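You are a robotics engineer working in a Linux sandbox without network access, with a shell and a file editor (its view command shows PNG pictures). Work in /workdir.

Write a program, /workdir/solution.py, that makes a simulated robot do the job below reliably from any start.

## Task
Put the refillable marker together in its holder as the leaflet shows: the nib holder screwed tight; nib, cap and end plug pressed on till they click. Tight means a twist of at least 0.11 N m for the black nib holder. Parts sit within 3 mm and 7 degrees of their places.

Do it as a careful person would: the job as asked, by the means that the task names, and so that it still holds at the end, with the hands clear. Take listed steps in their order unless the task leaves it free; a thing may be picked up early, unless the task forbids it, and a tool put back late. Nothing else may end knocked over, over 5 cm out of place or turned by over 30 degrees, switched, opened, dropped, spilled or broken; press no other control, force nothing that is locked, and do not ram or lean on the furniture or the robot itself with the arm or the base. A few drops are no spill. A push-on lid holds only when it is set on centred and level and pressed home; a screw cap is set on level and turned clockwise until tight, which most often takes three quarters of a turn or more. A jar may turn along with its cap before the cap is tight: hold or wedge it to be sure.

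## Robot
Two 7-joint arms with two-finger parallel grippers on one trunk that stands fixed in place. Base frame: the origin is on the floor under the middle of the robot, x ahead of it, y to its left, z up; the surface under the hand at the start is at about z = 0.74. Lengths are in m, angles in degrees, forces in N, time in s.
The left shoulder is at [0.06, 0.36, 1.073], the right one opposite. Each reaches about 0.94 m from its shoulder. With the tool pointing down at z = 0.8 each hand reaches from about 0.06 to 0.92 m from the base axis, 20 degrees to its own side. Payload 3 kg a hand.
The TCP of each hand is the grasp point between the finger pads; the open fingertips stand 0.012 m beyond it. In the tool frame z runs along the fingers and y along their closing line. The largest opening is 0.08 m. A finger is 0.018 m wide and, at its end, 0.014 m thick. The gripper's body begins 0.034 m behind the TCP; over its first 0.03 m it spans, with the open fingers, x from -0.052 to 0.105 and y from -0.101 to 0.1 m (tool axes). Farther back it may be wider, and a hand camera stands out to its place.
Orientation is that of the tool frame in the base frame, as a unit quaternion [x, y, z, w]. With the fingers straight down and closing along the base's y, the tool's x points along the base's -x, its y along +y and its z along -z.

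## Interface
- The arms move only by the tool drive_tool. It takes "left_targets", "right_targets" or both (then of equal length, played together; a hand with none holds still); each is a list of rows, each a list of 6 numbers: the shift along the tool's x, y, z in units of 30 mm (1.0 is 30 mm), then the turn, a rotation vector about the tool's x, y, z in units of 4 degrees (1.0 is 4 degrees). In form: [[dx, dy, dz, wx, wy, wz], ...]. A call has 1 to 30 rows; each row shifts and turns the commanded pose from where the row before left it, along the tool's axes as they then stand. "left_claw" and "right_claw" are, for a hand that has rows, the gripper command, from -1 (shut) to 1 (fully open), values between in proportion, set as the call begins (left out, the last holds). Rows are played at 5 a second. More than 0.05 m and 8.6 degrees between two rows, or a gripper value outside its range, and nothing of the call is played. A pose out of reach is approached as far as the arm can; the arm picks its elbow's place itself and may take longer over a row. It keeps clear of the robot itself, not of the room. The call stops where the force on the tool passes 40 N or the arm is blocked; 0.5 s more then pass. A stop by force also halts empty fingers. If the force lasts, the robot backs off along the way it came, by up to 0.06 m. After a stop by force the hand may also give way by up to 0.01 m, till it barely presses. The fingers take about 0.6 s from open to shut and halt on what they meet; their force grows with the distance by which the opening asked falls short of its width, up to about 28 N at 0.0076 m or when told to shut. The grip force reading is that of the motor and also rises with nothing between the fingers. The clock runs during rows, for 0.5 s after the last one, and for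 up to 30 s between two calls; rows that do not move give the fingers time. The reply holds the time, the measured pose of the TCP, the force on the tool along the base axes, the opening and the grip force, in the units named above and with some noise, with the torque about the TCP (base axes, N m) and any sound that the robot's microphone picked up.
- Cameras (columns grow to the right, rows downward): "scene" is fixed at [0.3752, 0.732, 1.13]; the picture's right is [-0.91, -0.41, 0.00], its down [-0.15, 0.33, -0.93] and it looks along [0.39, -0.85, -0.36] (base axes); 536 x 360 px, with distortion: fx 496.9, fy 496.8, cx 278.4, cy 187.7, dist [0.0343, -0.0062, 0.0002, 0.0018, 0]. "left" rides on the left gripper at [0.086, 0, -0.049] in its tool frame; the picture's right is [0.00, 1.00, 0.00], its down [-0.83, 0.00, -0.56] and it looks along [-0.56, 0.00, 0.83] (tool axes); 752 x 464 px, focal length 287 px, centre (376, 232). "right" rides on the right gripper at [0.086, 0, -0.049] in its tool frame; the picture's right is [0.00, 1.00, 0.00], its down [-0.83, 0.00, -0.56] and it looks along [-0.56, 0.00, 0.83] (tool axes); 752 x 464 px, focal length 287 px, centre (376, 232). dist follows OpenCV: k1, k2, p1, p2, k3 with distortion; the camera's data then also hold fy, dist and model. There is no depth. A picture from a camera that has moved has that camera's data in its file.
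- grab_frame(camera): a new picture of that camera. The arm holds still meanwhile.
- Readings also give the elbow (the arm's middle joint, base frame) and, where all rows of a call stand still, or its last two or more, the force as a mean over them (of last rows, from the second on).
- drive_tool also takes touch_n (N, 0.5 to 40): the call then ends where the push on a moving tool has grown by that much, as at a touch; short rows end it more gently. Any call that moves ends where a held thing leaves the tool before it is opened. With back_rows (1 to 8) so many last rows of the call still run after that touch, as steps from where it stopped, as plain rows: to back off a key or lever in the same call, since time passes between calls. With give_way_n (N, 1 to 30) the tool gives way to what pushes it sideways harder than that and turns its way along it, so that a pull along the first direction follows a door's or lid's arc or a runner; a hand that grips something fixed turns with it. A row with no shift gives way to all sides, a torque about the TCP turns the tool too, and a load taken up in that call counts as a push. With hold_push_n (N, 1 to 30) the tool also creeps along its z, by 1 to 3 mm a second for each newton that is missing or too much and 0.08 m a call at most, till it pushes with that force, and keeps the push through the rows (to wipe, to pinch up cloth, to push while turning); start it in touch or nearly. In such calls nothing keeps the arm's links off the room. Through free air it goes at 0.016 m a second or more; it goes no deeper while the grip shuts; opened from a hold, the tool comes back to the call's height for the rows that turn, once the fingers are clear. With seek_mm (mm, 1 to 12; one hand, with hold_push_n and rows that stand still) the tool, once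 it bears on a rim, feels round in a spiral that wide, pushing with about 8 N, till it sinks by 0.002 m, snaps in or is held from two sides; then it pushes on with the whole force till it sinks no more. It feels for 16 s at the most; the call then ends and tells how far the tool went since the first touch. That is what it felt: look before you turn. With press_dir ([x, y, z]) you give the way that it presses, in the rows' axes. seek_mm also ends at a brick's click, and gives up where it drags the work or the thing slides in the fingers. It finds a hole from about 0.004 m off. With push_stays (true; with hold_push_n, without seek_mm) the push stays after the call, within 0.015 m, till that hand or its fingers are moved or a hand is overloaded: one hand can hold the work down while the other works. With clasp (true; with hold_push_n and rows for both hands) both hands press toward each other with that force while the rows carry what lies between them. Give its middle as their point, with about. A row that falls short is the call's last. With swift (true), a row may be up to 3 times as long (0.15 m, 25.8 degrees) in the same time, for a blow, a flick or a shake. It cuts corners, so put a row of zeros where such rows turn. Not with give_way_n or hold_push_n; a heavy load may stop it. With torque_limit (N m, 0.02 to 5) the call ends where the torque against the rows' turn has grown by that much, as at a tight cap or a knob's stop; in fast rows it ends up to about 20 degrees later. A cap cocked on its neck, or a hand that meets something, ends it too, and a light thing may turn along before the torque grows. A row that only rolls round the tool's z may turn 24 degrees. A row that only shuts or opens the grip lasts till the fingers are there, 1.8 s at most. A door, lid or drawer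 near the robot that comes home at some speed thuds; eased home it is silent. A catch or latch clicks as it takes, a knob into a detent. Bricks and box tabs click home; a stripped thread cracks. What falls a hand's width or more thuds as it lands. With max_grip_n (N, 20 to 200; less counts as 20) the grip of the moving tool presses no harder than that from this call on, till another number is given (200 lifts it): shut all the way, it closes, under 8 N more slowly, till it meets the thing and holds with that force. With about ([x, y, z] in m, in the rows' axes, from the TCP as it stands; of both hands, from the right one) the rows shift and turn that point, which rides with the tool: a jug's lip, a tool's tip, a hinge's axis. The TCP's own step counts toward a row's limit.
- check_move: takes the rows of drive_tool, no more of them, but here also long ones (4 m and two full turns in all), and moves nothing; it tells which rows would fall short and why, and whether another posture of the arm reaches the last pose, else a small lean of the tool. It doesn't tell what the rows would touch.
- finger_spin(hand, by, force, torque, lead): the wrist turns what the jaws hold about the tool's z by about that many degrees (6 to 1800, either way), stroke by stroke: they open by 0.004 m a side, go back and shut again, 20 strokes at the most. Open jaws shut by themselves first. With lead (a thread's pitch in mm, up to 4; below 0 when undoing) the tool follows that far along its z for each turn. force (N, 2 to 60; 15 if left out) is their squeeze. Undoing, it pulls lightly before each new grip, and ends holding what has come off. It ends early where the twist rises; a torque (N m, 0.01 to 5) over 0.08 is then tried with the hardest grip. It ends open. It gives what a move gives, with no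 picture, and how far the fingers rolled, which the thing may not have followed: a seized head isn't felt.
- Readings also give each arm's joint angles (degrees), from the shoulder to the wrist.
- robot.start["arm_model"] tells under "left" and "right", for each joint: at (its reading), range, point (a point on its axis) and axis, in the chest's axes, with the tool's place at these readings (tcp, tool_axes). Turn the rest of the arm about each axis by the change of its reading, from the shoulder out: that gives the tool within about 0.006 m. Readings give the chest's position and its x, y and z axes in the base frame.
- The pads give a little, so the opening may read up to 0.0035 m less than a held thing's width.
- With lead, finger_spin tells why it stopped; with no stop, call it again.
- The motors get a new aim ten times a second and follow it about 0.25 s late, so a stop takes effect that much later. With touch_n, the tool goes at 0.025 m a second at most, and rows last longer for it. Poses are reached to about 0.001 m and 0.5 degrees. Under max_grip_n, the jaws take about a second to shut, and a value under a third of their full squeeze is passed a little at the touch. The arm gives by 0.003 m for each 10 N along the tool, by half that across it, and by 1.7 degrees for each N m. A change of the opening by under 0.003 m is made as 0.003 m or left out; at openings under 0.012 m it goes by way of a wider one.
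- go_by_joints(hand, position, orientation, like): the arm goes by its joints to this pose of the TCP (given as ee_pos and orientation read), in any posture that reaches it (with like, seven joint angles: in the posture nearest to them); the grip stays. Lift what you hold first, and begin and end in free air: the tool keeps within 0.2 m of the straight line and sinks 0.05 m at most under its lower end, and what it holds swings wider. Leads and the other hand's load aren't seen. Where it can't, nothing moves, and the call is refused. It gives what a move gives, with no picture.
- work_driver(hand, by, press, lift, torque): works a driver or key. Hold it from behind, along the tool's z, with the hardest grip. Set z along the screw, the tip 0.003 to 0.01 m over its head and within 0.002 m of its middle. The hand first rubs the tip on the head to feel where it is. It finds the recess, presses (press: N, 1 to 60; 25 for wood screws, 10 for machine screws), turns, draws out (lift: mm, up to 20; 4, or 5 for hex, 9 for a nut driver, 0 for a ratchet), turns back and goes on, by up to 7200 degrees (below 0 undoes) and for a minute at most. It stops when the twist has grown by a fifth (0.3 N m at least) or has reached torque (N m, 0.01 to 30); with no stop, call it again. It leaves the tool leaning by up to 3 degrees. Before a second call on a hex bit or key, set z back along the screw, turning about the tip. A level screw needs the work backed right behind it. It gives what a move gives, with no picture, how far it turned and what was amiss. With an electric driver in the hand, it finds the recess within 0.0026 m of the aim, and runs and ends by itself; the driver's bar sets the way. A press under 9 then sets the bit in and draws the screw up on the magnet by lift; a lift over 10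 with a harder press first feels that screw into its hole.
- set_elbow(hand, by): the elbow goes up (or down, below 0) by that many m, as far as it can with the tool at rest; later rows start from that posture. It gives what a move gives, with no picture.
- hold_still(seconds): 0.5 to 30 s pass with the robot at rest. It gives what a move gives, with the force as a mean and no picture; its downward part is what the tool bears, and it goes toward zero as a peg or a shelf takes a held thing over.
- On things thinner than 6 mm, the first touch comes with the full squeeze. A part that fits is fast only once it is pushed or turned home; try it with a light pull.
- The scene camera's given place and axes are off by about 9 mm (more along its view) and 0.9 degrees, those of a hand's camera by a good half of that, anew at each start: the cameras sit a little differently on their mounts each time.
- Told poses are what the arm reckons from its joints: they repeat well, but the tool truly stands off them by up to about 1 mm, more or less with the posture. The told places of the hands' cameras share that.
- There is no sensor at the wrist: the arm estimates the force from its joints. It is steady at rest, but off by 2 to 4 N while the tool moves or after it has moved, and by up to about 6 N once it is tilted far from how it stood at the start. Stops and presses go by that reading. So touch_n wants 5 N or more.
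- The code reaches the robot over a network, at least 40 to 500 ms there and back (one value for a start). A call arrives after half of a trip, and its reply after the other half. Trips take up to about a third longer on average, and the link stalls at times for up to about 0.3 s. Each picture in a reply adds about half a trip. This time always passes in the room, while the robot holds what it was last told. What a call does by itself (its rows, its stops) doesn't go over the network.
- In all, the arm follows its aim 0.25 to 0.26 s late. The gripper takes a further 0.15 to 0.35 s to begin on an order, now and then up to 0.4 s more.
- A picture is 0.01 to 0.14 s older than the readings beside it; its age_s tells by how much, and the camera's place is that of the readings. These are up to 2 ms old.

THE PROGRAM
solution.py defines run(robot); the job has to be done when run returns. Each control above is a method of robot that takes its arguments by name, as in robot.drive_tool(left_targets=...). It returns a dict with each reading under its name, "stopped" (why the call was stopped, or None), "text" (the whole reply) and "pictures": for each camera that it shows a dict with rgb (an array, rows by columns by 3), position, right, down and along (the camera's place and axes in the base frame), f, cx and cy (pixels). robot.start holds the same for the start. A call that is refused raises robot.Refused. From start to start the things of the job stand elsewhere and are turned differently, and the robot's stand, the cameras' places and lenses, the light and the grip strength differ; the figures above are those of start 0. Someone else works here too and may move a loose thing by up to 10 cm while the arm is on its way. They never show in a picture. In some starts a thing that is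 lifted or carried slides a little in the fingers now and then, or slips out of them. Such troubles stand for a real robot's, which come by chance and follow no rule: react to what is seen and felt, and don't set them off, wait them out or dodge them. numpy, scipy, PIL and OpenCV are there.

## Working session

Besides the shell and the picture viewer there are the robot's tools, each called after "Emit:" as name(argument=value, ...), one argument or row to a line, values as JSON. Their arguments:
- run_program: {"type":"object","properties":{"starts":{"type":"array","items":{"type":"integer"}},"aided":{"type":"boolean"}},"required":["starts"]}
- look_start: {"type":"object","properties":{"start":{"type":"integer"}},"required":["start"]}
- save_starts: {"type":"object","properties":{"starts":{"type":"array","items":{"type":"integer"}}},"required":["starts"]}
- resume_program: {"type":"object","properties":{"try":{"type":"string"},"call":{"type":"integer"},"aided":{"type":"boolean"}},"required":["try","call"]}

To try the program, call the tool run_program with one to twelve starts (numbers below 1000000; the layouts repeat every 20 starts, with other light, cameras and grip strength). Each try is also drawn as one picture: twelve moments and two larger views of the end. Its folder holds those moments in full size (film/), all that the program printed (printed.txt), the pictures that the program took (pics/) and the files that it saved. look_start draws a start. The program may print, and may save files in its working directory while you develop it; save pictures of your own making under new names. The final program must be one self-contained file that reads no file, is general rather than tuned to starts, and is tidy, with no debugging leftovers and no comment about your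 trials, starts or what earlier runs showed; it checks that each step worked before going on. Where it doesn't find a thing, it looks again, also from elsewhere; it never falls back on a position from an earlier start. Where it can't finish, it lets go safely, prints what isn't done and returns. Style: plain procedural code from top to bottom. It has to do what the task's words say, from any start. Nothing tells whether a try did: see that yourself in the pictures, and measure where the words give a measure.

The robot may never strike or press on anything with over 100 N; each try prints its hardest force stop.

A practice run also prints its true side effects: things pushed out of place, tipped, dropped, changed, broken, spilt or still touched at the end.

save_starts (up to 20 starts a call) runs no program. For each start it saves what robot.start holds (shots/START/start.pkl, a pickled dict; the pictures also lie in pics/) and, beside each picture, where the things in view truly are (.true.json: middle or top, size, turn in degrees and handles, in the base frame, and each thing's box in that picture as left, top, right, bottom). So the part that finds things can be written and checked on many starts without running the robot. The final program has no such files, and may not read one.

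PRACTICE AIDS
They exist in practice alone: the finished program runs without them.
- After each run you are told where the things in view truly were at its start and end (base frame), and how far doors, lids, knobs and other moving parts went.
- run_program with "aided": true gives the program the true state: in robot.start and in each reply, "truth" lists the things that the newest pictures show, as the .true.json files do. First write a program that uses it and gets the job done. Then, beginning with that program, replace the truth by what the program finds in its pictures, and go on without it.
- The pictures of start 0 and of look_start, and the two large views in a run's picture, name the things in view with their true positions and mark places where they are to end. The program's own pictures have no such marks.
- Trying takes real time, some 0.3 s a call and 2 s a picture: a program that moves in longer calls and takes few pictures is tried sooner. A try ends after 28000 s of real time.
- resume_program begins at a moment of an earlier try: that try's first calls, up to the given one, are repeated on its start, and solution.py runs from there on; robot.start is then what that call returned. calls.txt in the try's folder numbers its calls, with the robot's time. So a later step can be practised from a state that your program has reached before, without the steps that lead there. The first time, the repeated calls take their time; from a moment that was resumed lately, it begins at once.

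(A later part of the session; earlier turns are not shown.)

```bash
cd /workdir; ls; cat dev/build.sh; wc -l src/*; cat src/a_head.py src/b_see.py
```

```text
all_left.png
all_right.png
all_scene.png
dev
leaf.png
m1.png
m2.png
pics
runs
shots
solution.py
src
start0
#!/bin/sh
cd /workdir
if [ "$1" = clean ]; then cat src/[a-e]_*.py | grep -v '# DEBUG' > solution.py; else cat src/[a-e]_*.py $1 dev/tail.py > solution.py; fi
python3 -m pyflakes solution.py 2>/dev/null; python3 -c "import ast;ast.parse(open('solution.py').read())"; wc -l solution.py
  226 src/a_head.py
  238 src/b_see.py
  118 src/c_move.py
  332 src/d_job.py
  914 total
"""Puts the refillable marker together in its holder.

The left hand sets the barrel, the cartridge and the collar; the right hand screws on the nib
holder and presses on the nib, the cap and the end plug. Everything is found with the hand
cameras: colours give the rough place, and a fit of the thing's outline to the picture's edges
gives the exact one.
"""
from types import SimpleNamespace

import cv2
import numpy as np
from scipy.optimize import least_squares
from scipy.spatial.transform import Rotation

# ---------------------------------------------------------------------------------------------
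# The things. Shapes are in mm, about an upright axis, from the foot; 0 sides means round.
#   pieces: solids (sides, from z, to z, radius there, radius here)
#   rings:  edges (sides, z, radius, which half shows: 1 the far one, -1 the near one, 0 all)
#   marks:  colours (kind, z, radius)
#   socket: the solids in which the part stands on its tray
# The rest is in m and N.
#   rest, home: height of the foot over the table, on the tray and in the marker
#   grip, width: where over the foot it is held, and how thick it is there
#   push: the force that seats it
#   entered: how near it must come to its seat before it may be let go
#   tips, shoulder: the opening at which the fingertips bear on it, and how far over its foot

HOLDER = dict(
    name='holder', rest=0.0, symmetry=180,
    pieces=[(4, 0, 20.9, 49.8, 49.8), (6, 20.9, 47, 17.9, 17.9)],
    rings=[(4, 20.7, 49.85, 0), (6, 21.2, 17.9, 0), (6, 46.8, 17.9, 0), (6, 47.2, 11.8, 0)],
    marks=[('brass', 47, 15), ('brass', 47, 16), ('grey', 21, 42)])
BARREL = dict(
    name='barrel', hand='left', symmetry=60,
    rest=0.005, home=0.022, grip=0.081, width=0.020, push=8, entered=0.004, tips=0.0, shoulder=0.105,
    pieces=[(6, 0, 85, 10.05, 10.05), (0, 85, 105, 8.1, 8.1)],
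    rings=[(6, 0.1, 9.9, 0), (6, 85.5, 9.8, 0), (0, 105.3, 7.9, 1), (0, 104.8, 6.05, 1), (0, 105.3, 6.1, -1)],
    marks=[('dark', 105, 2), ('brown', 10, 15), ('wood', 0, 28)], socket=[(6, 0, 20, 15, 15)])
CARTRIDGE = dict(
    name='cartridge', hand='left',
    rest=0.005, home=0.034, grip=0.110, width=0.011, push=28, entered=0.080, tips=0.0, shoulder=0.108,
    pieces=[(0, 0, 108, 5.38, 5.38)],
    rings=[(0, 0.5, 5.2, 0), (0, 11.1, 5.4, 0), (0, 17.1, 5.3, 0), (0, 90.5, 5.7, 0), (0, 96.6, 5.45, 0),
           (0, 107.8, 5.1, 1)],
    marks=[('teal', 30, 2), ('teal', 65, 2), ('teal', 107, 2), ('wood', 0, 22)], socket=[(0, 0, 20, 10.4, 10.4)])
COLLAR = dict(
    name='collar', hand='left',
    rest=0.010, home=0.107, grip=0.010, width=0.023, push=16, entered=0.017, tips=0.018, shoulder=0.008,
    pieces=[(0, 0, 8, 11.7, 11.7)],
    rings=[(0, 0.45, 11.7, 0), (0, 8.1, 11.6, 1), (0, 7.65, 8.4, -1)],
    marks=[('teal', 8, 10), ('teal', 6, 10.5), ('wood', 5, 2), ('wood', -5, 22)], socket=[])
NIB_HOLDER = dict(
    name='nib holder', hand='right', locks=True, thread=0.006, pitch=0.002,
    rest=0.005, home=0.115, grip=0.031, width=0.018, push=8, entered=0.003,
    pieces=[(0, 0, 16, 11.7, 11.7), (0, 16, 36, 9, 9), (0, 36, 42, 7.05, 7.05)],
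    rings=[(0, 0.2, 11.7, 0), (0, 16, 11.4, 1), (0, 35.9, 8.8, 1), (0, 41.9, 6.9, 1)],
    marks=[('dark', 4, 8), ('dark', 22, 6), ('dark', 41, 4), ('light', 0, 24)], socket=[])
NIB = dict(
    name='nib', hand='right', locks=True,
    rest=0.007, home=0.143, grip=0.027, width=0.011, push=30, entered=0.006, tips=0.008, shoulder=0.022,
    pieces=[(0, 0, 14, 3.47, 3.47), (0, 14, 22, 5.74, 5.74), (0, 22, 28, 3.5, 3.5), (0, 28, 34, 3.65, 1.35)],
    rings=[(0, 0.45, 3.4, 0), (0, 13.9, 5.75, 0), (0, 22.2, 5.6, 1), (0, 22.1, 3.55, 0)],
    marks=[('teal', 26, 1), ('brown', 2, 8), ('wood', 0, 20)], socket=[(0, -2, 14, 9.1, 9.1)])
CAP = dict(
    name='cap', hand='right', locks=True,
    rest=0.005, home=0.131, grip=0.045, width=0.024, push=30, entered=0.010, tips=0.0, shoulder=0.060,
    pieces=[(0, 0, 60, 12.1, 12.1)],
    rings=[(0, 0.35, 12.2, 0), (0, 60.1, 11.9, 0), (0, 59.7, 5.1, -1), (0, 59.3, 5, 1)],
    marks=[('grey', 45, 6), ('white', 60, 8.5), ('wood', 0, 22), ('wood', 0, 30)], socket=[])
PLUG = dict(
    name='end plug', hand='right', locks=True,
    rest=0.007, home=0.186, grip=0.019, width=0.021, push=30, entered=0.003, tips=0.0, shoulder=0.014,
    pieces=[(0, 0, 5, 4.8, 4.8), (0, 5, 12, 10.6, 10.6), (0, 12, 14, 10.6, 9.6)],
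    rings=[(0, 4.9, 10.6, 0), (0, 14, 9.6, 1)],
    marks=[('teal', 14, 2), ('teal', 14, 8), ('wood', 0, 24)], socket=[(0, -2, 5, 10.2, 10.2)])
PARTS = [BARREL, CARTRIDGE, COLLAR, NIB_HOLDER, NIB, CAP, PLUG]

# Edges of a finger's dark pad, in mm and tool axes, with y counted from the pad's face.
PAD_EDGES = [((8.3, 1.6, 9.8), (8.3, 8.1, 9.8)), ((9.7, 9.2, -6.1), (9.7, 9.2, 5.9)),
             ((-7.4, 7.4, -7), (7.6, 7.4, -7)), ((-6.8, 1, -6.7), (-6.8, 7, -6.7)),
             ((-8.4, 0.3, -6.6), (-8.4, 0.3, -1.6))]

# Boxes (low corner, high corner) round the gripper's body and its open fingers, in tool axes.
GRIPPER_BOXES = np.array([[(-0.055, -0.105, -0.3), (0.11, 0.105, -0.034)], [(-0.012, -0.05, -0.034), (0.012, 0.05, 0.012)]])

# Places are given for the left hand, and mirrored for the right one. A lookout is x, y, z, yaw.
SHOULDER = np.array([0.06, 0.36, 1.073])
PARKING = np.array([0.50, 0.36, 1.02])
LOOKOUTS = [(0.60, 0.12, 1.03, 0), (0.62, 0.26, 1.03, 10), (0.60, 0.0, 1.03, -30), (0.48, 0.14, 1.03, 0)]
BENCH_MIDDLE, BENCH_HALF = (0.66, 0.0), (0.22, 0.45)
BENCH_COLOUR = np.array([130, 134, 121])    # every picture's colours are scaled to give the bench this one
TABLE = 0.74

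WIDE = 0.052         # opening with which the fingers pass round a part
SPRING = 0.0005      # m that the arm's aim lies beyond the tool for each N of push
TURNING_GRIP = 27    # N; so gripped, the nib holder comes tight but does not take the holder along
TIGHT = 0.16         # N m; the 0.11 asked for, with a margin
NUDGES = np.array([(0, 0), (-1, 0), (1, 0), (0, 0), (0, 1), (0, -1), (-2, 0), (2, 0)]) * 0.0015    # ahead, to the left

DOWN = np.diag([-1.0, 1.0, -1.0])
UP = np.array([0.0, 0.0, 1.0])


class NotDone(Exception):
    """A step could not be finished."""


class Slipped(NotDone):
    """The held part has left the fingers."""


# ---------------------------------------------------------------------------------------------
# Geometry. A frame is (axes, origin). A pose is (x, y, z, tilt about x, tilt about y, yaw).

def turn(rotvec):
    return Rotation.from_rotvec(rotvec).as_matrix()


def frame_of(pose):
    return turn([pose[3], pose[4], 0]) @ turn([0, 0, pose[5]]), np.array(pose[:3])


def pose_of(frame):
    axes, origin = frame
    tilt = np.cross(UP, axes[:, 2])
    tilt *= np.arccos(np.clip(axes[2, 2], -1, 1)) / max(np.linalg.norm(tilt), 1e-9)
    level = turn(-tilt) @ axes
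    return np.r_[origin, tilt[:2], np.arctan2(level[1, 0], level[0, 0])]


def compose(outer, inner):
    return outer[0] @ inner[0], outer[1] + outer[0] @ inner[1]


def relative(outer, frame):
    return outer[0].T @ frame[0], outer[0].T @ (frame[1] - outer[1])


def lattice(half, step):
    """The points of a grid that reaches `half` to each side of zero."""
    axes = [np.arange(-h, h + step / 2, step) for h in half]
    return np.stack(np.meshgrid(*axes), -1).reshape(-1, len(half))


def corners(sides):
    return 2 * np.pi * (np.arange(sides) + 0.5 * (sides == 4)) / sides


def circle(angles, radius, z):
    return np.c_[radius * np.cos(angles), radius * np.sin(angles), np.full(len(angles), z)]


def height(thing):
    return max(piece[2] for piece in thing['pieces']) / 1000


def hidden(pieces, points, eye):
    """Tells which points lie behind or in one of the solids, seen from the eye."""
    out = np.zeros(len(points), bool)
    for sides, z0, z1, r0, r1 in pieces:
        n = sides or 24
        shrink = 1.0 if sides else np.cos(np.pi / n)
        slope = (r1 - r0) / (z1 - z0) * shrink
        normals = np.vstack([circle(corners(n) + np.pi / n, 1, -slope), UP, -UP])
        limits = np.r_[np.full(n, r0 * shrink - slope * z0 - 0.3), z1 - 0.8, -z0 - 0.5]
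        rate = (eye - points) @ normals.T
        along = (limits - points @ normals.T) / np.where(np.abs(rate) < 1e-9, 1e-9, rate)
        out |= np.where(rate < 0, along, 0).max(1) < np.where(rate < 0, 1, along).min(1).clip(None, 1)
    return out


def outline(shape, eye, gap):
    """Points on the shape's visible edges, `gap` apart, and the edges' directions there."""
    lines = list(shape.get('lines', []))
    points, tangents = [], []
    for sides, z, radius, half in shape['rings']:
        if sides:
            ends = circle(corners(sides), radius / np.cos(np.pi / sides), z)
            lines += [(0.92 * a + 0.08 * b, 0.08 * a + 0.92 * b) for a, b in zip(ends, np.roll(ends, 1, 0))]
        else:
            angles = corners(max(12, int(2 * np.pi * radius / gap)))
            angles = angles[half * (circle(angles, 1, 0) @ eye) <= 0]
            points.append(circle(angles, radius, z))
            tangents.append(circle(angles + np.pi / 2, 1, 0))
    for sides, z0, z1, r0, r1 in shape['pieces']:
        level = r0 + (r1 - r0) / (z1 - z0) * (eye[2] - z0)
        if sides:
            facing = circle(corners(sides) + np.pi / sides, 1, 0) @ eye > level
            angles, widen = corners(sides)[facing != np.roll(facing, 1)], 1 / np.cos(np.pi / sides)
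        elif abs(level) < np.hypot(*eye[:2]):
            angles = np.arctan2(eye[1], eye[0]) + np.array([-1, 1]) * np.arccos(level / np.hypot(*eye[:2]))
            widen = 1
        else:
            continue
        lines += zip(circle(angles, r0 * widen, z0), circle(angles, r1 * widen, z1))
    for a, b in lines:
        length = np.linalg.norm(b - a)
        count = max(1, int(length / gap))
        points.append(a + np.outer((np.arange(count) + 0.5) / count, b - a))
        tangents.append(np.tile((b - a) / length, (count, 1)))
    points, tangents = np.vstack(points), np.vstack(tangents)
    seen = ~hidden(shape['pieces'], points, eye)
    return points[seen], tangents[seen]


def on_tray(part):
    """The part together with the socket in which it stands."""
    rings = [(sides, z, radius, 0) for sides, z0, z1, radius, _ in part['socket'] for z in (z0, z1)]
    return dict(part, pieces=part['pieces'] + part['socket'], rings=part['rings'] + rings)


def holder_with(parts):
    """The holder together with the parts that sit in it."""
    pieces = [(sides, z0 + 1000 * part['home'], z1 + 1000 * part['home'], r0, r1)
              for part in parts for sides, z0, z1, r0, r1 in part['pieces']]
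    rings = [(sides, z + 1000 * part['home'], radius, half)
             for part in parts for sides, z, radius, half in part['rings']]
    return dict(HOLDER, pieces=HOLDER['pieces'] + pieces, rings=HOLDER['rings'] + rings)


def pad_shape(opening):
    face = np.array([0, 500 * opening, 0])
    return dict(pieces=[], rings=[], lines=[((face + a) * side, (face + b) * side)
                                            for side in ([1, 1, 1], [1, -1, 1]) for a, b in PAD_EDGES])


# ---------------------------------------------------------------------------------------------
# Pictures. A mount is the camera's place and rotation vector in the tool's frame.

def picture_frame(picture):
    return np.array([picture['right'], picture['down'], picture['along']]).T, np.array(picture['position'])


def make_view(picture, told_mount, mount, balance, opening):
    """A picture made ready for measuring, with the tool's frame at that moment."""
    axes, eye = picture_frame(picture)
    axes = axes @ turn(told_mount[3:]).T
    raw = cv2.GaussianBlur(picture['rgb'].astype(np.float32), (0, 0), 0.7)
    rgb = raw * balance.astype(np.float32)
    red = np.log((rgb[..., 0] + 5) / (rgb[..., 1] + 5))
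    yellow = np.log((rgb[..., 1] + 5) / (rgb[..., 2] + 5))
    bright = rgb.mean(2)
    warm = red + yellow + 0.12 * ramp(raw[..., 0], 235, 250)
    pale = rgb[..., 2] / (cv2.blur(rgb[..., 2], (81, 81)) + 1)
    colours = dict(
        teal=ramp(red, -0.15, -0.35),
        brass=ramp(yellow, 0.45, 0.8) * ramp(red, 0.0, 0.1),
        brown=ramp(red, 0.18, 0.27) * ramp(yellow, 0.3, 0.4),
        wood=ramp(warm, 0.2, 0.35) * ramp(bright, 50, 70),
        grey=ramp(red + yellow, 0.45, 0.25) * ramp(red, -0.25, -0.12) * ramp(bright, 60, 85),
        white=ramp(pale, 0.75, 1.3) * ramp(red + yellow, 0.45, 0.3) * ramp(red, -0.25, -0.12),
        dark=ramp(bright, 80, 50) * ramp(red, -0.35, -0.15),
        light=ramp(bright, 55, 80))
    return SimpleNamespace(
        image=16 * np.sqrt(rgb + 8), colours=colours, median=np.median(raw, (0, 1)), opening=opening, mount=mount,
        tool=(axes, eye - axes @ told_mount[:3]),
        f=picture['f'], centre=np.array([picture['cx'], picture['cy']]))


def ramp(values, zero, one):
    return np.clip((values - zero) / (one - zero), 0, 1)


def camera(view, mount=None):
    mount = view.mount if mount is None else mount
    axes, origin = view.tool
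    return axes @ turn(mount[3:]), origin + axes @ mount[:3]


def project(view, points, mount=None):
    axes, eye = camera(view, mount)
    ahead = (points - eye) @ axes
    return view.f * ahead[..., :2] / np.maximum(ahead[..., 2:], 1e-3) + view.centre


def sample(image, pixels):
    """The image's values at pixels of any array shape."""
    flat = pixels.reshape(-1, 2).astype(np.float32)
    padded = np.vstack([flat, np.zeros((-len(flat) % 1024, 2), np.float32)]).reshape(-1, 1024, 2)
    values = cv2.remap(image, padded, None, cv2.INTER_LINEAR, borderMode=cv2.BORDER_REPLICATE)
    return values.reshape(-1, *image.shape[2:])[:len(flat)].reshape(*pixels.shape[:-1], *image.shape[2:])


def in_picture(view, pixels):
    return np.all((pixels > 3) & (pixels < np.array(view.image.shape[1::-1]) - 4), axis=-1)


def contour(view, shape, frame, screens=(), mount=None, gap=1.5):
    """The shape's visible edge points (m, its own axes), their pixels and the normals there.

    `screens` lists (pieces, frame) of whatever may stand in the way.
    """
    axes, origin = frame
    eye = camera(view, mount)[1]
    points, tangents = outline(shape, 1000 * (eye - origin) @ axes, gap)
    places = points / 1000 @ axes.T + origin
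    pixels = project(view, places, mount)
    steps = project(view, places + 1e-4 * tangents @ axes.T, mount) - pixels
    normals = steps[:, ::-1] * [1, -1] / np.maximum(np.linalg.norm(steps, axis=1, keepdims=True), 1e-9)
    seen = in_picture(view, pixels)
    for pieces, (their_axes, their_origin) in screens:
        seen &= ~hidden(pieces, 1000 * (places - their_origin) @ their_axes, 1000 * (eye - their_origin) @ their_axes)
    return points[seen] / 1000, pixels[seen], normals[seen]


def nearest_edges(view, pixels, normals, reach):
    """For each pixel the best edge along its normal, and how clear that edge is (0 to 1)."""
    offsets = np.arange(-reach - 1, reach + 1.01, 0.5)
    line = pixels[:, None] + offsets[:, None] * normals[:, None]
    sideways = (normals[:, ::-1] * [1, -1])[:, None]
    profile = sum(sample(view.image, line + k * sideways) for k in (-1, 0, 1)) / 3
    slope = np.linalg.norm(profile[:, 2:] - profile[:, :-2], axis=2)
    before, here, after, offsets = slope[:, :-2], slope[:, 1:-1], slope[:, 2:], offsets[2:-2]
    merit = here * np.exp(-(offsets / reach) ** 2) * (here >= before) * (here > after)
    best = np.arange(len(pixels)), merit.argmax(1)
    offset = offsets[best[1]] + 0.25 * (before - after)[best] / np.minimum((before - 2 * here + after)[best], -1e-6)
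    found = merit[best] > 0
    return pixels + (offset * found)[:, None] * normals, ramp(here[best], 2, 10) * found


def search(view, shape, pose, shifts, screens=(), weights=1.0):
    """Tries the shifts of the pose; gives the pose that lies best on edges, and its score."""
    axes, origin = frame_of(pose)
    points, _, normals = contour(view, shape, (axes, origin), screens, gap=2.5)
    if len(points) < 8:
        return np.array(pose), 0.0
    pixels = project(view, points @ axes.T + origin + shifts[:, None])
    slope = np.linalg.norm(sample(view.image, pixels + normals) - sample(view.image, pixels - normals), axis=-1)
    score = weights * (np.minimum(slope / 28, 1) * in_picture(view, pixels)).mean(1)
    return np.r_[origin + shifts[score.argmax()], pose[3:]], score.max()


def refine(views, shape, pose, freedom, screens=(), prior=None, told_mount=None):
    """Fits the pose to the edges, each number within about its freedom of the prior.

    With `told_mount` the camera's mount is fitted too, by the finger pads as well.
    Gives the pose, the mount and the share of the outline that lies on a clear edge.
    """
    x = np.r_[pose, views[0].mount]
    expected = np.r_[pose if prior is None else prior, x[6:] if told_mount is None else told_mount]
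    spread = np.r_[freedom, np.repeat([0, 0] if told_mount is None else [0.006, 0.01], 3)]
    free = np.flatnonzero(spread)
    matches = []

    def misfit(x):
        moving = frame_of(x[:6])
        return np.concatenate([
            ((project(view, points @ (fixed or moving)[0].T + (fixed or moving)[1], x[6:]) - edges) * normals).sum(1)
            for view, fixed, points, normals, edges, _ in matches])

    for reach in (3, 2, 2, 1.5, 1.5):
        matches.clear()
        for view in views:
            traces = [(None, contour(view, shape, frame_of(x[:6]), screens, x[6:]))]
            if told_mount is not None:
                traces.append((view.tool, contour(view, pad_shape(view.opening), view.tool, (), x[6:], 0.75)))
            matches += [(view, fixed, points, normals, *nearest_edges(view, pixels, normals, reach))
                        for fixed, (points, pixels, normals) in traces if len(points) >= 8]
        if not matches:
            return x[:6], x[6:], 0.0
        clarity = np.concatenate([match[5] for match in matches])
        for _ in range(3):
            error = misfit(x)
            change = np.array([misfit(x + 1e-5 * np.eye(12)[k]) - error for k in free]).T * spread[free] / 1e-5
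            weighted = change.T * clarity / (1 + (error / (0.4 * reach)) ** 2) ** 2 / 2.25
            x[free] -= spread[free] * np.linalg.solve(weighted @ change + np.eye(len(free)),
                                                      weighted @ error + (x - expected)[free] / spread[free])
    return x[:6], x[6:], float(np.mean(clarity * (np.abs(misfit(x)) < 0.8)))


def colour_score(view, thing, places):
    """How well the thing's colours show if its foot is at each of the places (0 to 1)."""
    score = np.ones(len(places))
    for kind, z, radius in thing['marks']:
        pixels = project(view, places[:, None] + circle(corners(12), radius, z) / 1000)
        score *= (sample(view.colours[kind], pixels) * in_picture(view, pixels)).mean(1)
    return score ** (1 / len(thing['marks']))


def locate(view, thing, middle, half, screens=()):
    """The pose of the thing, standing upright within `half` of `middle`, or None."""
    places = middle + lattice((*half, 0), 0.0025)
    colours = colour_score(view, thing, places)
    best, best_merit = None, 0.28
    for _ in range(6):
        if colours.max() < 0.4:
            break
        place = places[colours.argmax()]
        colours[np.linalg.norm(places - place, axis=1) < 0.009] = 0
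        shifts = lattice((0.004, 0.004, 0), 0.001)
        weights = np.sqrt(colour_score(view, thing, place + shifts))
        pose = max((search(view, thing, np.r_[place, 0, 0, np.radians(yaw)], shifts, screens, weights)
                    for yaw in range(0, thing.get('symmetry', 1), 5)), key=lambda result: result[1])[0]
        tilt = 0.01 * ('grip' in thing)
        pose, _, fit = refine([view], thing, pose, [0.003, 0.003, 0, tilt, tilt, 0.05], screens)
        merit = fit * colour_score(view, thing, pose[None, :3])[0]
        view.merits = getattr(view, 'merits', []) + [(round(fit, 2), round(merit / max(fit, 1e-6), 2), pose[:2].round(3))]  # DEBUG
        if merit > best_merit:
            best, best_merit = pose, merit
    return best


def locate_along(view, part, pose, lowest, highest, screens=()):
    """The part's pose if it is at `pose` or shifted along its own axis within the bounds, or None."""
    axis = frame_of(pose)[0][:, 2]
    best, _, merit = refine([view], part, pose, [0.0005, 0.0005, 0.0003, 0.005, 0.005, 0.02], screens)
    view.fits = [(round(merit, 2), 0)]  # DEBUG
    merit += 0.04
    for shift in np.arange(lowest, highest + 0.001, 0.004):
        shifts = np.outer(np.arange(-0.002, 0.0021, 0.0005), axis)
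        start = search(view, part, np.r_[pose[:3] + shift * axis, pose[3:]], shifts, screens)[0]
        shifted, _, fit = refine([view], part, start, [0.0005, 0.0005, 0.002, 0.005, 0.005, 0.02], screens)
        view.fits.append((round(fit, 2), round(1000 * float(shifted[2] - pose[2]), 1)))  # DEBUG
        if fit > merit:
            best, merit = shifted, fit
    return best if merit > 0.36 else None


def mount_by_pads(views, mount):
    """The rough mount at which the dark finger pads lie where the pictures show them."""
    mount = np.array(mount)
    for half, step in (((0.012, 0.012, 0.022), 0.001), ((0.001, 0.001, 0.001), 0.00025)):
        shifts = lattice(half, step) @ turn(mount[3:]).T
        score = 0
        for view in views:
            axes, origin = view.tool
            points, pixels, normals = contour(view, pad_shape(view.opening), view.tool, (), mount, 2.5)
            middles = [0.009, 0, -0.008] + np.outer(np.sign(points[:, 1]), [0, view.opening / 2 + 0.0045, 0])
            outward = np.sign(((pixels - project(view, middles @ axes.T + origin, mount)) * normals).sum(1))
            normals = normals * outward[:, None] * (1 + 1000 * step)
            pixels = project(view, (points - shifts[:, None]) @ axes.T + origin, mount)
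            grey = view.image.mean(2)
            score += np.clip((sample(grey, pixels + normals) - sample(grey, pixels - normals)) / 30, -1, 1).mean(1)
        mount[:3] += shifts[score.argmax()]
    return mount


def fit_mount(views, poses, told_mount):
    """The mount and the holder's pose that agree with all the views, and how well they do.

    `poses` holds the holder's pose as each view alone gave it.
    """
    spread = np.array([0.05, 0.05, 0.004, 1e-6, 1e-6, 0.3, 0.006, 0.006, 0.006, 0.01, 0.01, 0.01])
    start = np.r_[poses[-1], told_mount]
    traces = []
    for view, pose in zip(views, poses):
        pose = np.r_[pose[:5], pose[5] + np.pi * np.round((start[5] - pose[5]) / np.pi)]
        traces.append((view, None, *contour(view, HOLDER, frame_of(pose), gap=6)[:2]))
        traces.append((view, view.tool, *contour(view, pad_shape(view.opening), view.tool)[:2]))

    def misfit(steps):
        x = start + steps * spread
        errors = [steps]
        for view, fixed, points, pixels in traces:
            axes, origin = fixed or frame_of(x[:6])
            errors.append((project(view, points @ axes.T + origin, x[6:]) - pixels).ravel() / 3)
        return np.concatenate(errors)

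    x = start + least_squares(misfit, np.zeros(12)).x * spread
    for view in views:
        view.mount = x[6:]
    return refine(views, HOLDER, np.r_[x[:3], 0, 0, x[5]], [0.05, 0.05, 0.004, 0, 0, 0.3], told_mount=told_mount)
```

```bash
cd /workdir; cat src/c_move.py src/d_job.py
```

```text
# ---------------------------------------------------------------------------------------------
# Moving. A hand keeps its last reading, its camera's mount and the poses of what it has seen.

def make_hand(robot, name):
    hand = SimpleNamespace(robot=robot, name=name, side=np.array([1, 1 if name == 'left' else -1, 1]),
                           level=TABLE, balance=np.ones(3), seen={}, held=None, locked=False)
    take_reading(hand, robot.start)
    picture = robot.start['pictures'][name]
    axes, origin = relative((hand.axes, hand.place), picture_frame(picture))
    hand.told_mount = hand.mount = np.r_[origin, Rotation.from_matrix(axes).as_rotvec()]
    return hand


def take_reading(hand, reply):
    hand.place = np.array(reply[hand.name + '_ee_pos'])
    hand.axes = Rotation.from_quat(reply[hand.name + '_orientation']).as_matrix()
    hand.push = reply[hand.name + '_force'][2]
    hand.opening = reply[hand.name + '_opening']
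    hand.locked |= 'snap' in str(reply.get('heard'))


def drive(hand, rows, **options):
    """Plays the rows; tells whether they ran to their end."""
    reply = hand.robot.drive_tool(**{hand.name + '_targets': rows}, **options)
    take_reading(hand, reply)
    if hand.held is not None and (hand.opening < 0.003 or 'left the tool' in str(reply['stopped'])):
        hand.held = None
        raise Slipped(f"the {hand.part['name']} slipped out of the fingers")
    return not reply['stopped']


def set_opening(hand, opening, force=200):
    drive(hand, [[0] * 6], max_grip_n=force, **{hand.name + '_claw': opening / 0.04 - 1})


def move(hand, place, axes=None, step=0.03, turn_step=7, **options):
    """Moves the tool in a straight line; tells whether it went all the way."""
    shift = place - hand.place
    rotvec = np.zeros(3) if axes is None else Rotation.from_matrix(hand.axes.T @ axes).as_rotvec()
    count = 1 + int(max(np.linalg.norm(shift) / step, np.degrees(np.linalg.norm(rotvec)) / turn_step))
    rows = [(np.r_[shift @ hand.axes @ turn(rotvec * k / count) / 0.03, np.degrees(rotvec) / 4] / count).tolist()
            for k in range(count)]
    return all(drive(hand, rows[first:first + 30], **options) for first in range(0, count, 30))


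def settle(hand, place, axes):
    """Takes out what the last move left short."""
    for _ in range(6):
        if np.linalg.norm((hand.place - place) / [0.0005, 0.0005, 0.0012]) < 1:
            break
        move(hand, place, axes)


def travel(hand, place, axes, floor):
    """Goes to the pose through free air; any long way is made no lower than `floor`."""
    legs = [(place, axes)]
    if np.linalg.norm((place - hand.place)[:2]) > 0.005 or np.abs(axes - hand.axes).max() > 0.15:
        if place[2] < floor:
            legs.insert(0, (np.r_[place[:2], floor], axes))
        if hand.place[2] < floor:
            legs.insert(0, (np.r_[hand.place[:2], floor], hand.axes))
    for leg in legs:
        if not move(hand, *leg):
            raise NotDone(f'the {hand.name} arm was stopped on its way')


def press(hand, goal, limit):
    """Pushes down toward the goal and a little past it, until a click or a force of `limit`."""
    for _ in range(40):
        way = goal - hand.place
        if hand.locked or hand.push > limit or way[2] > 0.005:
            break
        shift = np.r_[0.7 * np.clip(way[:2], -0.001, 0.001), np.clip(way[2] + 0.002, -0.02, -0.002)]
        if not move(hand, hand.place + shift, step=0.004, touch_n=max(limit, 12)):
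            break


def open_fingers(hand):
    """Eases the push, and then opens."""
    move(hand, hand.place + UP * SPRING * max(0, hand.push - 2))
    hand.held = None
    set_opening(hand, WIDE)


def let_go(hand):
    open_fingers(hand)
    move(hand, hand.place + 0.04 * UP)


def park(hand):
    travel(hand, PARKING * hand.side, DOWN, TABLE + height(holder_with(PARTS)) + 0.035)


def tool_axes(yaw, lean):
    """The tool pointing down, turned by `yaw`, with its fingers swung forward by `lean`."""
    return turn([0, 0, yaw]) @ turn([0, -lean, 0]) @ DOWN


def bearing(hand, place):
    x, y, _ = place[:3] - SHOULDER * hand.side
    return np.arctan2(y, x)


def lean_to_reach(hand, place, yaw):
    """The least lean that leaves the arm some bend; never so slight that it tips a gripped part."""
    for lean in np.radians([0, *range(11, 36)]):
        along = tool_axes(yaw, lean)[:, 2]
        wrist = place - 0.207 * along - SHOULDER * hand.side
        if np.hypot(wrist @ along, np.linalg.norm(np.cross(wrist, along)) - 0.088) < 0.71:
            break
    return lean


def nearest_turn(angle, period, wanted):
    """Of the angles that are whole periods from `angle`, the one nearest to `wanted`."""
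    return angle + period * np.round((wanted - angle) / period)


# ---------------------------------------------------------------------------------------------
# Finding things. `done` lists the parts that are in the holder.

def look(hand):
    picture = hand.robot.grab_frame(camera=hand.name)['pictures'][hand.name]
    hand.view = make_view(picture, hand.told_mount, hand.mount, hand.balance, hand.opening)


def look_from(hand, lookout, floor):
    travel(hand, lookout[:3] * hand.side, tool_axes(np.radians(lookout[3]) * hand.side[1], 0), floor)
    look(hand)


def spot(hand, thing):
    """Seeks the thing in the last picture, first where it was, then all over the table."""
    screens = [] if hand.held is None else [(hand.part['pieces'], compose(hand.view.tool, hand.held))]
    areas = [(BENCH_MIDDLE, BENCH_HALF)]
    if thing['name'] in hand.seen:
        areas.insert(0, (hand.seen.pop(thing['name'])[:2], (0.01, 0.01)))
    for middle, half in areas:
        pose = locate(hand.view, thing, np.r_[middle, hand.level + thing['rest']], half, screens)
        if pose is not None:
            hand.seen[thing['name']] = pose
            return pose
    return None


def find(hand, thing, floor):
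    """The thing's pose as last seen, or else as it shows from one of the lookouts."""
    for lookout in LOOKOUTS:
        if thing['name'] not in hand.seen:
            look_from(hand, lookout, floor)
            spot(hand, thing)
    if thing['name'] not in hand.seen:
        raise NotDone(f"the {thing['name']} was not found")
    return hand.seen[thing['name']]


def calibrate(hand):
    """Finds how the camera truly sits, from the finger pads and the holder seen from several sides."""
    set_opening(hand, 0.08)
    for _ in range(3):
        look_from(hand, LOOKOUTS[0], free_level(hand, []))
        hand.balance = BENCH_COLOUR / hand.view.median
        hand.mount = mount_by_pads([hand.view], hand.told_mount)
        hand.seen.clear()
        poses, views = [find(hand, HOLDER, free_level(hand, []))], [hand.view]
        for swing, lean, z in ((0, 0, 0.21), (45, 11, 0.16), (-45, 11, 0.16), (0, 25, 0.18)):
            place = poses[-1][:3] + z * UP
            yaw = bearing(hand, place) + np.radians(swing)
            lean = max(np.radians(lean), lean_to_reach(hand, place, yaw))
            travel(hand, place, tool_axes(yaw, lean), free_level(hand, []))
            look(hand)
            if spot(hand, HOLDER) is not None:
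                poses.append(hand.seen['holder'])
                views.append(hand.view)
        holder, mount, fit = fit_mount(views, poses, hand.told_mount)
        if len(views) > 3 and fit > 0.7:
            hand.mount, hand.level, hand.seen['holder'] = mount, holder[2], holder
            return
    raise NotDone(f'the {hand.name} camera gave no steady picture of the holder')


def survey(hand, done):
    """Finds the holder and this hand's parts."""
    hand.seen.clear()
    find(hand, holder_with(done), free_level(hand, done))
    for part in PARTS:
        if part['hand'] == hand.name:
            spot(hand, on_tray(part))


def free_level(hand, done):
    """The height at which the hand, with what it holds, passes over everything."""
    top = hand.level + max(height(holder_with(done)), CARTRIDGE['rest'] + height(CARTRIDGE))
    return top + 0.025 + (0.015 if hand.held is None else -(hand.axes @ hand.held[1])[2])


def check_grip(hand):
    """Takes a picture and measures how the part sits in the fingers."""
    look(hand)
    part = hand.part
    pose = locate_along(hand.view, part, pose_of(compose(hand.view.tool, hand.held)), -height(part) / 2, 0.008)
    if pose is not None:
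        hand.held = relative(hand.view.tool, frame_of(pose))


# ---------------------------------------------------------------------------------------------
# Taking a part from its tray.

def choose_grip(hand, part, done):
    """The yaw and lean for taking the part: within reach, with the gripper clear of the rest."""
    pose, holder = hand.seen[part['name']], hand.seen['holder']
    others = [(other, hand.seen[other['name']]) for other in PARTS
              if other is not part and other not in done and other['name'] in hand.seen]
    points = np.vstack([place[:3] + circle(corners(8), r0, z) / 1000
                        for thing, place in [*others, (holder_with(done), holder)]
                        for _, z0, z1, r0, _ in thing['pieces'] for z in np.linspace(z0, z1, 8)])
    carry = free_level(hand, done) + part['grip'] - 0.01
    far_lean = lean_to_reach(hand, np.r_[holder[:2], carry], bearing(hand, holder) + np.radians(30))
    period = np.radians(part.get('symmetry', 10))
    middle = nearest_turn(pose[5], period, bearing(hand, pose) / 2)
    choices = []
    for yaw in middle + period * np.arange(-6, 7):
        if abs(yaw - bearing(hand, pose)) < np.radians(70):
            lean = max(far_lean, lean_to_reach(hand, np.r_[pose[:2], carry], yaw))
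            local = (points - grip_place(part, pose, lean)) @ tool_axes(yaw, lean)
            room = min(np.maximum(low - local, local - high).max(1).min() for low, high in GRIPPER_BOXES)
            choices.append((min(room, 0.005) - 0.005 * lean - 0.001 * abs(yaw - middle), yaw, lean))
    return max(choices)[1:]


def grip_place(part, pose, lean):
    return pose[:3] + UP * (part['grip'] + 0.009 * np.sin(lean))


def pick_up(hand, part, done):
    """Takes the part from where it stands, looking again at each stage in case it was moved."""
    shape = on_tray(part)
    for _ in range(8):
        set_opening(hand, WIDE)
        floor = free_level(hand, done)
        find(hand, holder_with(done), floor)
        expected = find(hand, shape, floor)
        yaw, lean = choose_grip(hand, part, done)
        travel(hand, grip_place(part, expected, lean) + 0.06 * UP, tool_axes(yaw, lean), floor)
        look(hand)
        above = spot(hand, shape)
        if above is None or np.linalg.norm(above[:2] - expected[:2]) > 0.004:
            continue
        if 'symmetry' in part:
            yaw = nearest_turn(above[5], np.radians(part['symmetry']), yaw)
        arrived = move(hand, grip_place(part, above, lean), tool_axes(yaw, lean), step=0.005, touch_n=10)
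        look(hand)
        pose, _, fit = refine([hand.view], shape, above, [0.002, 0.002, 0, 0.01, 0.01, 0.05])
        if not arrived or fit < 0.33 or np.linalg.norm(pose[:2] - above[:2]) > 0.0025:
            move(hand, hand.place + 0.06 * UP)
            continue
        yaw += (pose[5] - above[5]) * ('symmetry' in part)
        settle(hand, grip_place(part, pose, lean), tool_axes(yaw, lean))
        set_opening(hand, 0)
        if abs(hand.opening - part['width']) > 0.003:
            let_go(hand)
            continue
        hand.part, hand.taken_from, hand.yaw, hand.lean = part, pose, yaw, lean
        hand.held = relative((hand.axes, hand.place), frame_of(np.r_[hand.place[:2], pose[2], 0, 0, yaw]))
        move(hand, hand.place + 0.04 * UP, step=0.012)
        check_grip(hand)
        return
    raise NotDone(f"the {part['name']} could not be picked up")


def put_back(hand, done):
    """Stands the held part where it was taken from."""
    place, axes = aim(hand, hand.taken_from[:3], hand.taken_from[5])
    travel(hand, place + 0.03 * UP, axes, free_level(hand, done))
    settle(hand, place + 0.03 * UP, axes)
    move(hand, place - 0.002 * UP, axes, step=0.005, touch_n=6)
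    let_go(hand)


# ---------------------------------------------------------------------------------------------
# Putting a part into the marker.

def aim(hand, foot, part_yaw):
    """The tool's pose that has the held part's foot at `foot`."""
    yaw = bearing(hand, foot)
    if 'symmetry' in hand.part:
        ahead = pose_of((tool_axes(0, hand.lean) @ hand.held[0], foot))[5]
        yaw = nearest_turn(part_yaw - ahead, np.radians(hand.part['symmetry']), yaw)
    hand.yaw, axes = yaw, tool_axes(yaw, hand.lean)
    return foot - axes @ hand.held[1], axes


def line_up(hand, done, nudge):
    """Brings the held part to just over the marker, on its axis."""
    marker = holder_with(done)
    gap = 0.025
    for _ in range(8):
        holder = find(hand, marker, free_level(hand, done))
        offset = turn(bearing(hand, holder) * UP) @ np.r_[nudge, height(marker) + gap]
        place, axes = aim(hand, holder[:3] + offset, holder[5])
        travel(hand, place, axes, free_level(hand, done))
        check_grip(hand)
        holder = spot(hand, marker)
        if holder is not None:
            corrected, axes = aim(hand, holder[:3] + offset, holder[5])
            steady = np.linalg.norm(corrected - place) < 0.003
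            if steady and gap < 0.01:
                settle(hand, corrected, axes)
                return
            gap = 0.008 if steady else 0.025
    raise NotDone(f"the {hand.part['name']} could not be lined up with the holder")


def lower_in(hand, part, done):
    """Lowers the part into its seat and pushes; if it does not enter, lifts it and tells so."""
    start, axes = hand.place, hand.axes
    rim = hand.level + height(holder_with(done))
    seat = hand.level + part['home'] + part.get('thread', 0)
    goal = start + UP * (seat - compose((axes, start), hand.held)[1][2])
    hand.locked = False
    move(hand, goal + 0.003 * UP, step=0.005, touch_n=6)
    press(hand, goal, 7)
    if hand.place[2] - goal[2] < rim - seat - 0.0015:
        press(hand, goal, part['push'])
        if hand.place[2] - goal[2] < part['entered']:
            return True
    move(hand, start, axes, step=0.005)
    return False


def screw_tight(hand, part, proud):
    """Turns the part clockwise through its whole thread and on, until a firm grip meets a firm twist."""
    holder = hand.seen['holder']
    swing = np.radians(30 if hand.lean else 50)
    yaw = bearing(hand, holder) + swing
    seated = grip_place(part, holder[:3] + part['home'] * UP, hand.lean)
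    lead = part['pitch'] / (2 * np.pi)
    to_go = part['thread'] / lead + np.radians(90)
    hand.locked = False
    for _ in range(32):
        place, axes = seated + max(proud, 0) * UP, tool_axes(yaw, hand.lean)
        travel(hand, place, axes, 0)
        settle(hand, place, axes)
        if to_go > 0:
            set_opening(hand, 0, TURNING_GRIP)
            move(hand, place - 2 * swing * lead * UP, tool_axes(yaw - 2 * swing, hand.lean))
        else:
            set_opening(hand, 0)
            move(hand, place, tool_axes(yaw - np.radians(20), hand.lean), turn_step=2, torque_limit=TIGHT)
        turned = Rotation.from_matrix(axes.T @ hand.axes).magnitude()
        if to_go <= 0 and turned < np.radians(10):
            hand.locked = True
            break
        to_go = to_go - turned if to_go > 0 else swing
        proud -= turned * lead
        set_opening(hand, part['width'] + 0.012)


def standing_proud(hand, part, done):
    """How far the part stands over its seat, as a new picture shows it; None if it isn't there."""
    look(hand)
    holder = spot(hand, holder_with(done + [part]))
    if holder is None:
        return None
    marker = holder_with(done)
    home = np.r_[holder[:3] + part['home'] * UP, holder[3:]]
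    pose = locate_along(hand.view, part, home, 0, height(marker) - part['home'], [(marker['pieces'], frame_of(holder))])
    return None if pose is None else pose[2] - home[2]


def leave_in_marker(hand, part, done):
    """Opens the fingers and lifts them off; a part that clings to one of them is first gripped anew."""
    open_fingers(hand)
    for _ in range(3):
        if standing_proud(hand, part, done) is not None:
            break
        set_opening(hand, 0)
        open_fingers(hand)
    move(hand, hand.place + 0.04 * UP)


def press_with_fingertips(hand, part, proud):
    holder = hand.seen['holder']
    axes = tool_axes(bearing(hand, holder), hand.lean)
    goal = holder[:3] + UP * (part['home'] + part['shoulder']) - axes @ [0.007 * (hand.lean > 0), 0, 0.012]
    above = goal + UP * (proud + height(part) - part['shoulder'] + 0.008)
    move(hand, np.r_[hand.place[:2], max(hand.place[2], above[2])])
    move(hand, above, axes)
    set_opening(hand, part['tips'])
    settle(hand, above, axes)
    move(hand, goal + 0.003 * UP, step=0.005, touch_n=6)
    press(hand, goal, part['push'] + 4)


def fit_part(hand, part, done):
    """Takes the part, puts it into the marker, and sees that it is home."""
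    for nudge in NUDGES:
        try:
            if hand.held is None:
                pick_up(hand, part, done)
            line_up(hand, done, nudge)
            if lower_in(hand, part, done):
                break
        except Slipped as trouble:
            print(f'Trying again: {trouble}.')
            hand.seen.pop(part['name'], None)
    else:
        raise NotDone(f"the {part['name']} did not go into its seat")
    leave_in_marker(hand, part, done)
    for tries_left in (3, 2, 1, 0):
        proud = standing_proud(hand, part, done)
        if proud is None:
            move(hand, hand.place + 0.01 * UP, turn([0, 0, np.radians(15) * hand.side[1]]) @ hand.axes)
        elif proud < 0.002 and (hand.locked or not part.get('locks')):
            return
        elif tries_left and 'thread' in part:
            screw_tight(hand, part, proud)
            leave_in_marker(hand, part, done)
        elif tries_left:
            press_with_fingertips(hand, part, proud)
            let_go(hand)
    raise NotDone(f"the {part['name']} is not home")


def run(robot):
    left, right = make_hand(robot, 'left'), make_hand(robot, 'right')
    hand, done = right, []
    try:
        park(left)
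        calibrate(right)
        park(right)
        hand = left
        calibrate(left)
        for hand in (left, right):
            survey(hand, done)
            for part in PARTS:
                if part['hand'] == hand.name:
                    fit_part(hand, part, done)
                    done.append(part)
            park(hand)
        print('The marker is put together.')
    except (NotDone, robot.Refused) as trouble:
        print(f'Stopped: {trouble}. Not fitted:', ', '.join(part['name'] for part in PARTS[len(done):]) or 'nothing')
        try:
            if hand.held is not None:
                put_back(hand, done)
            park(hand)
        except (NotDone, robot.Refused) as trouble:
            print(f'The hand could not be taken clear: {trouble}.')
```

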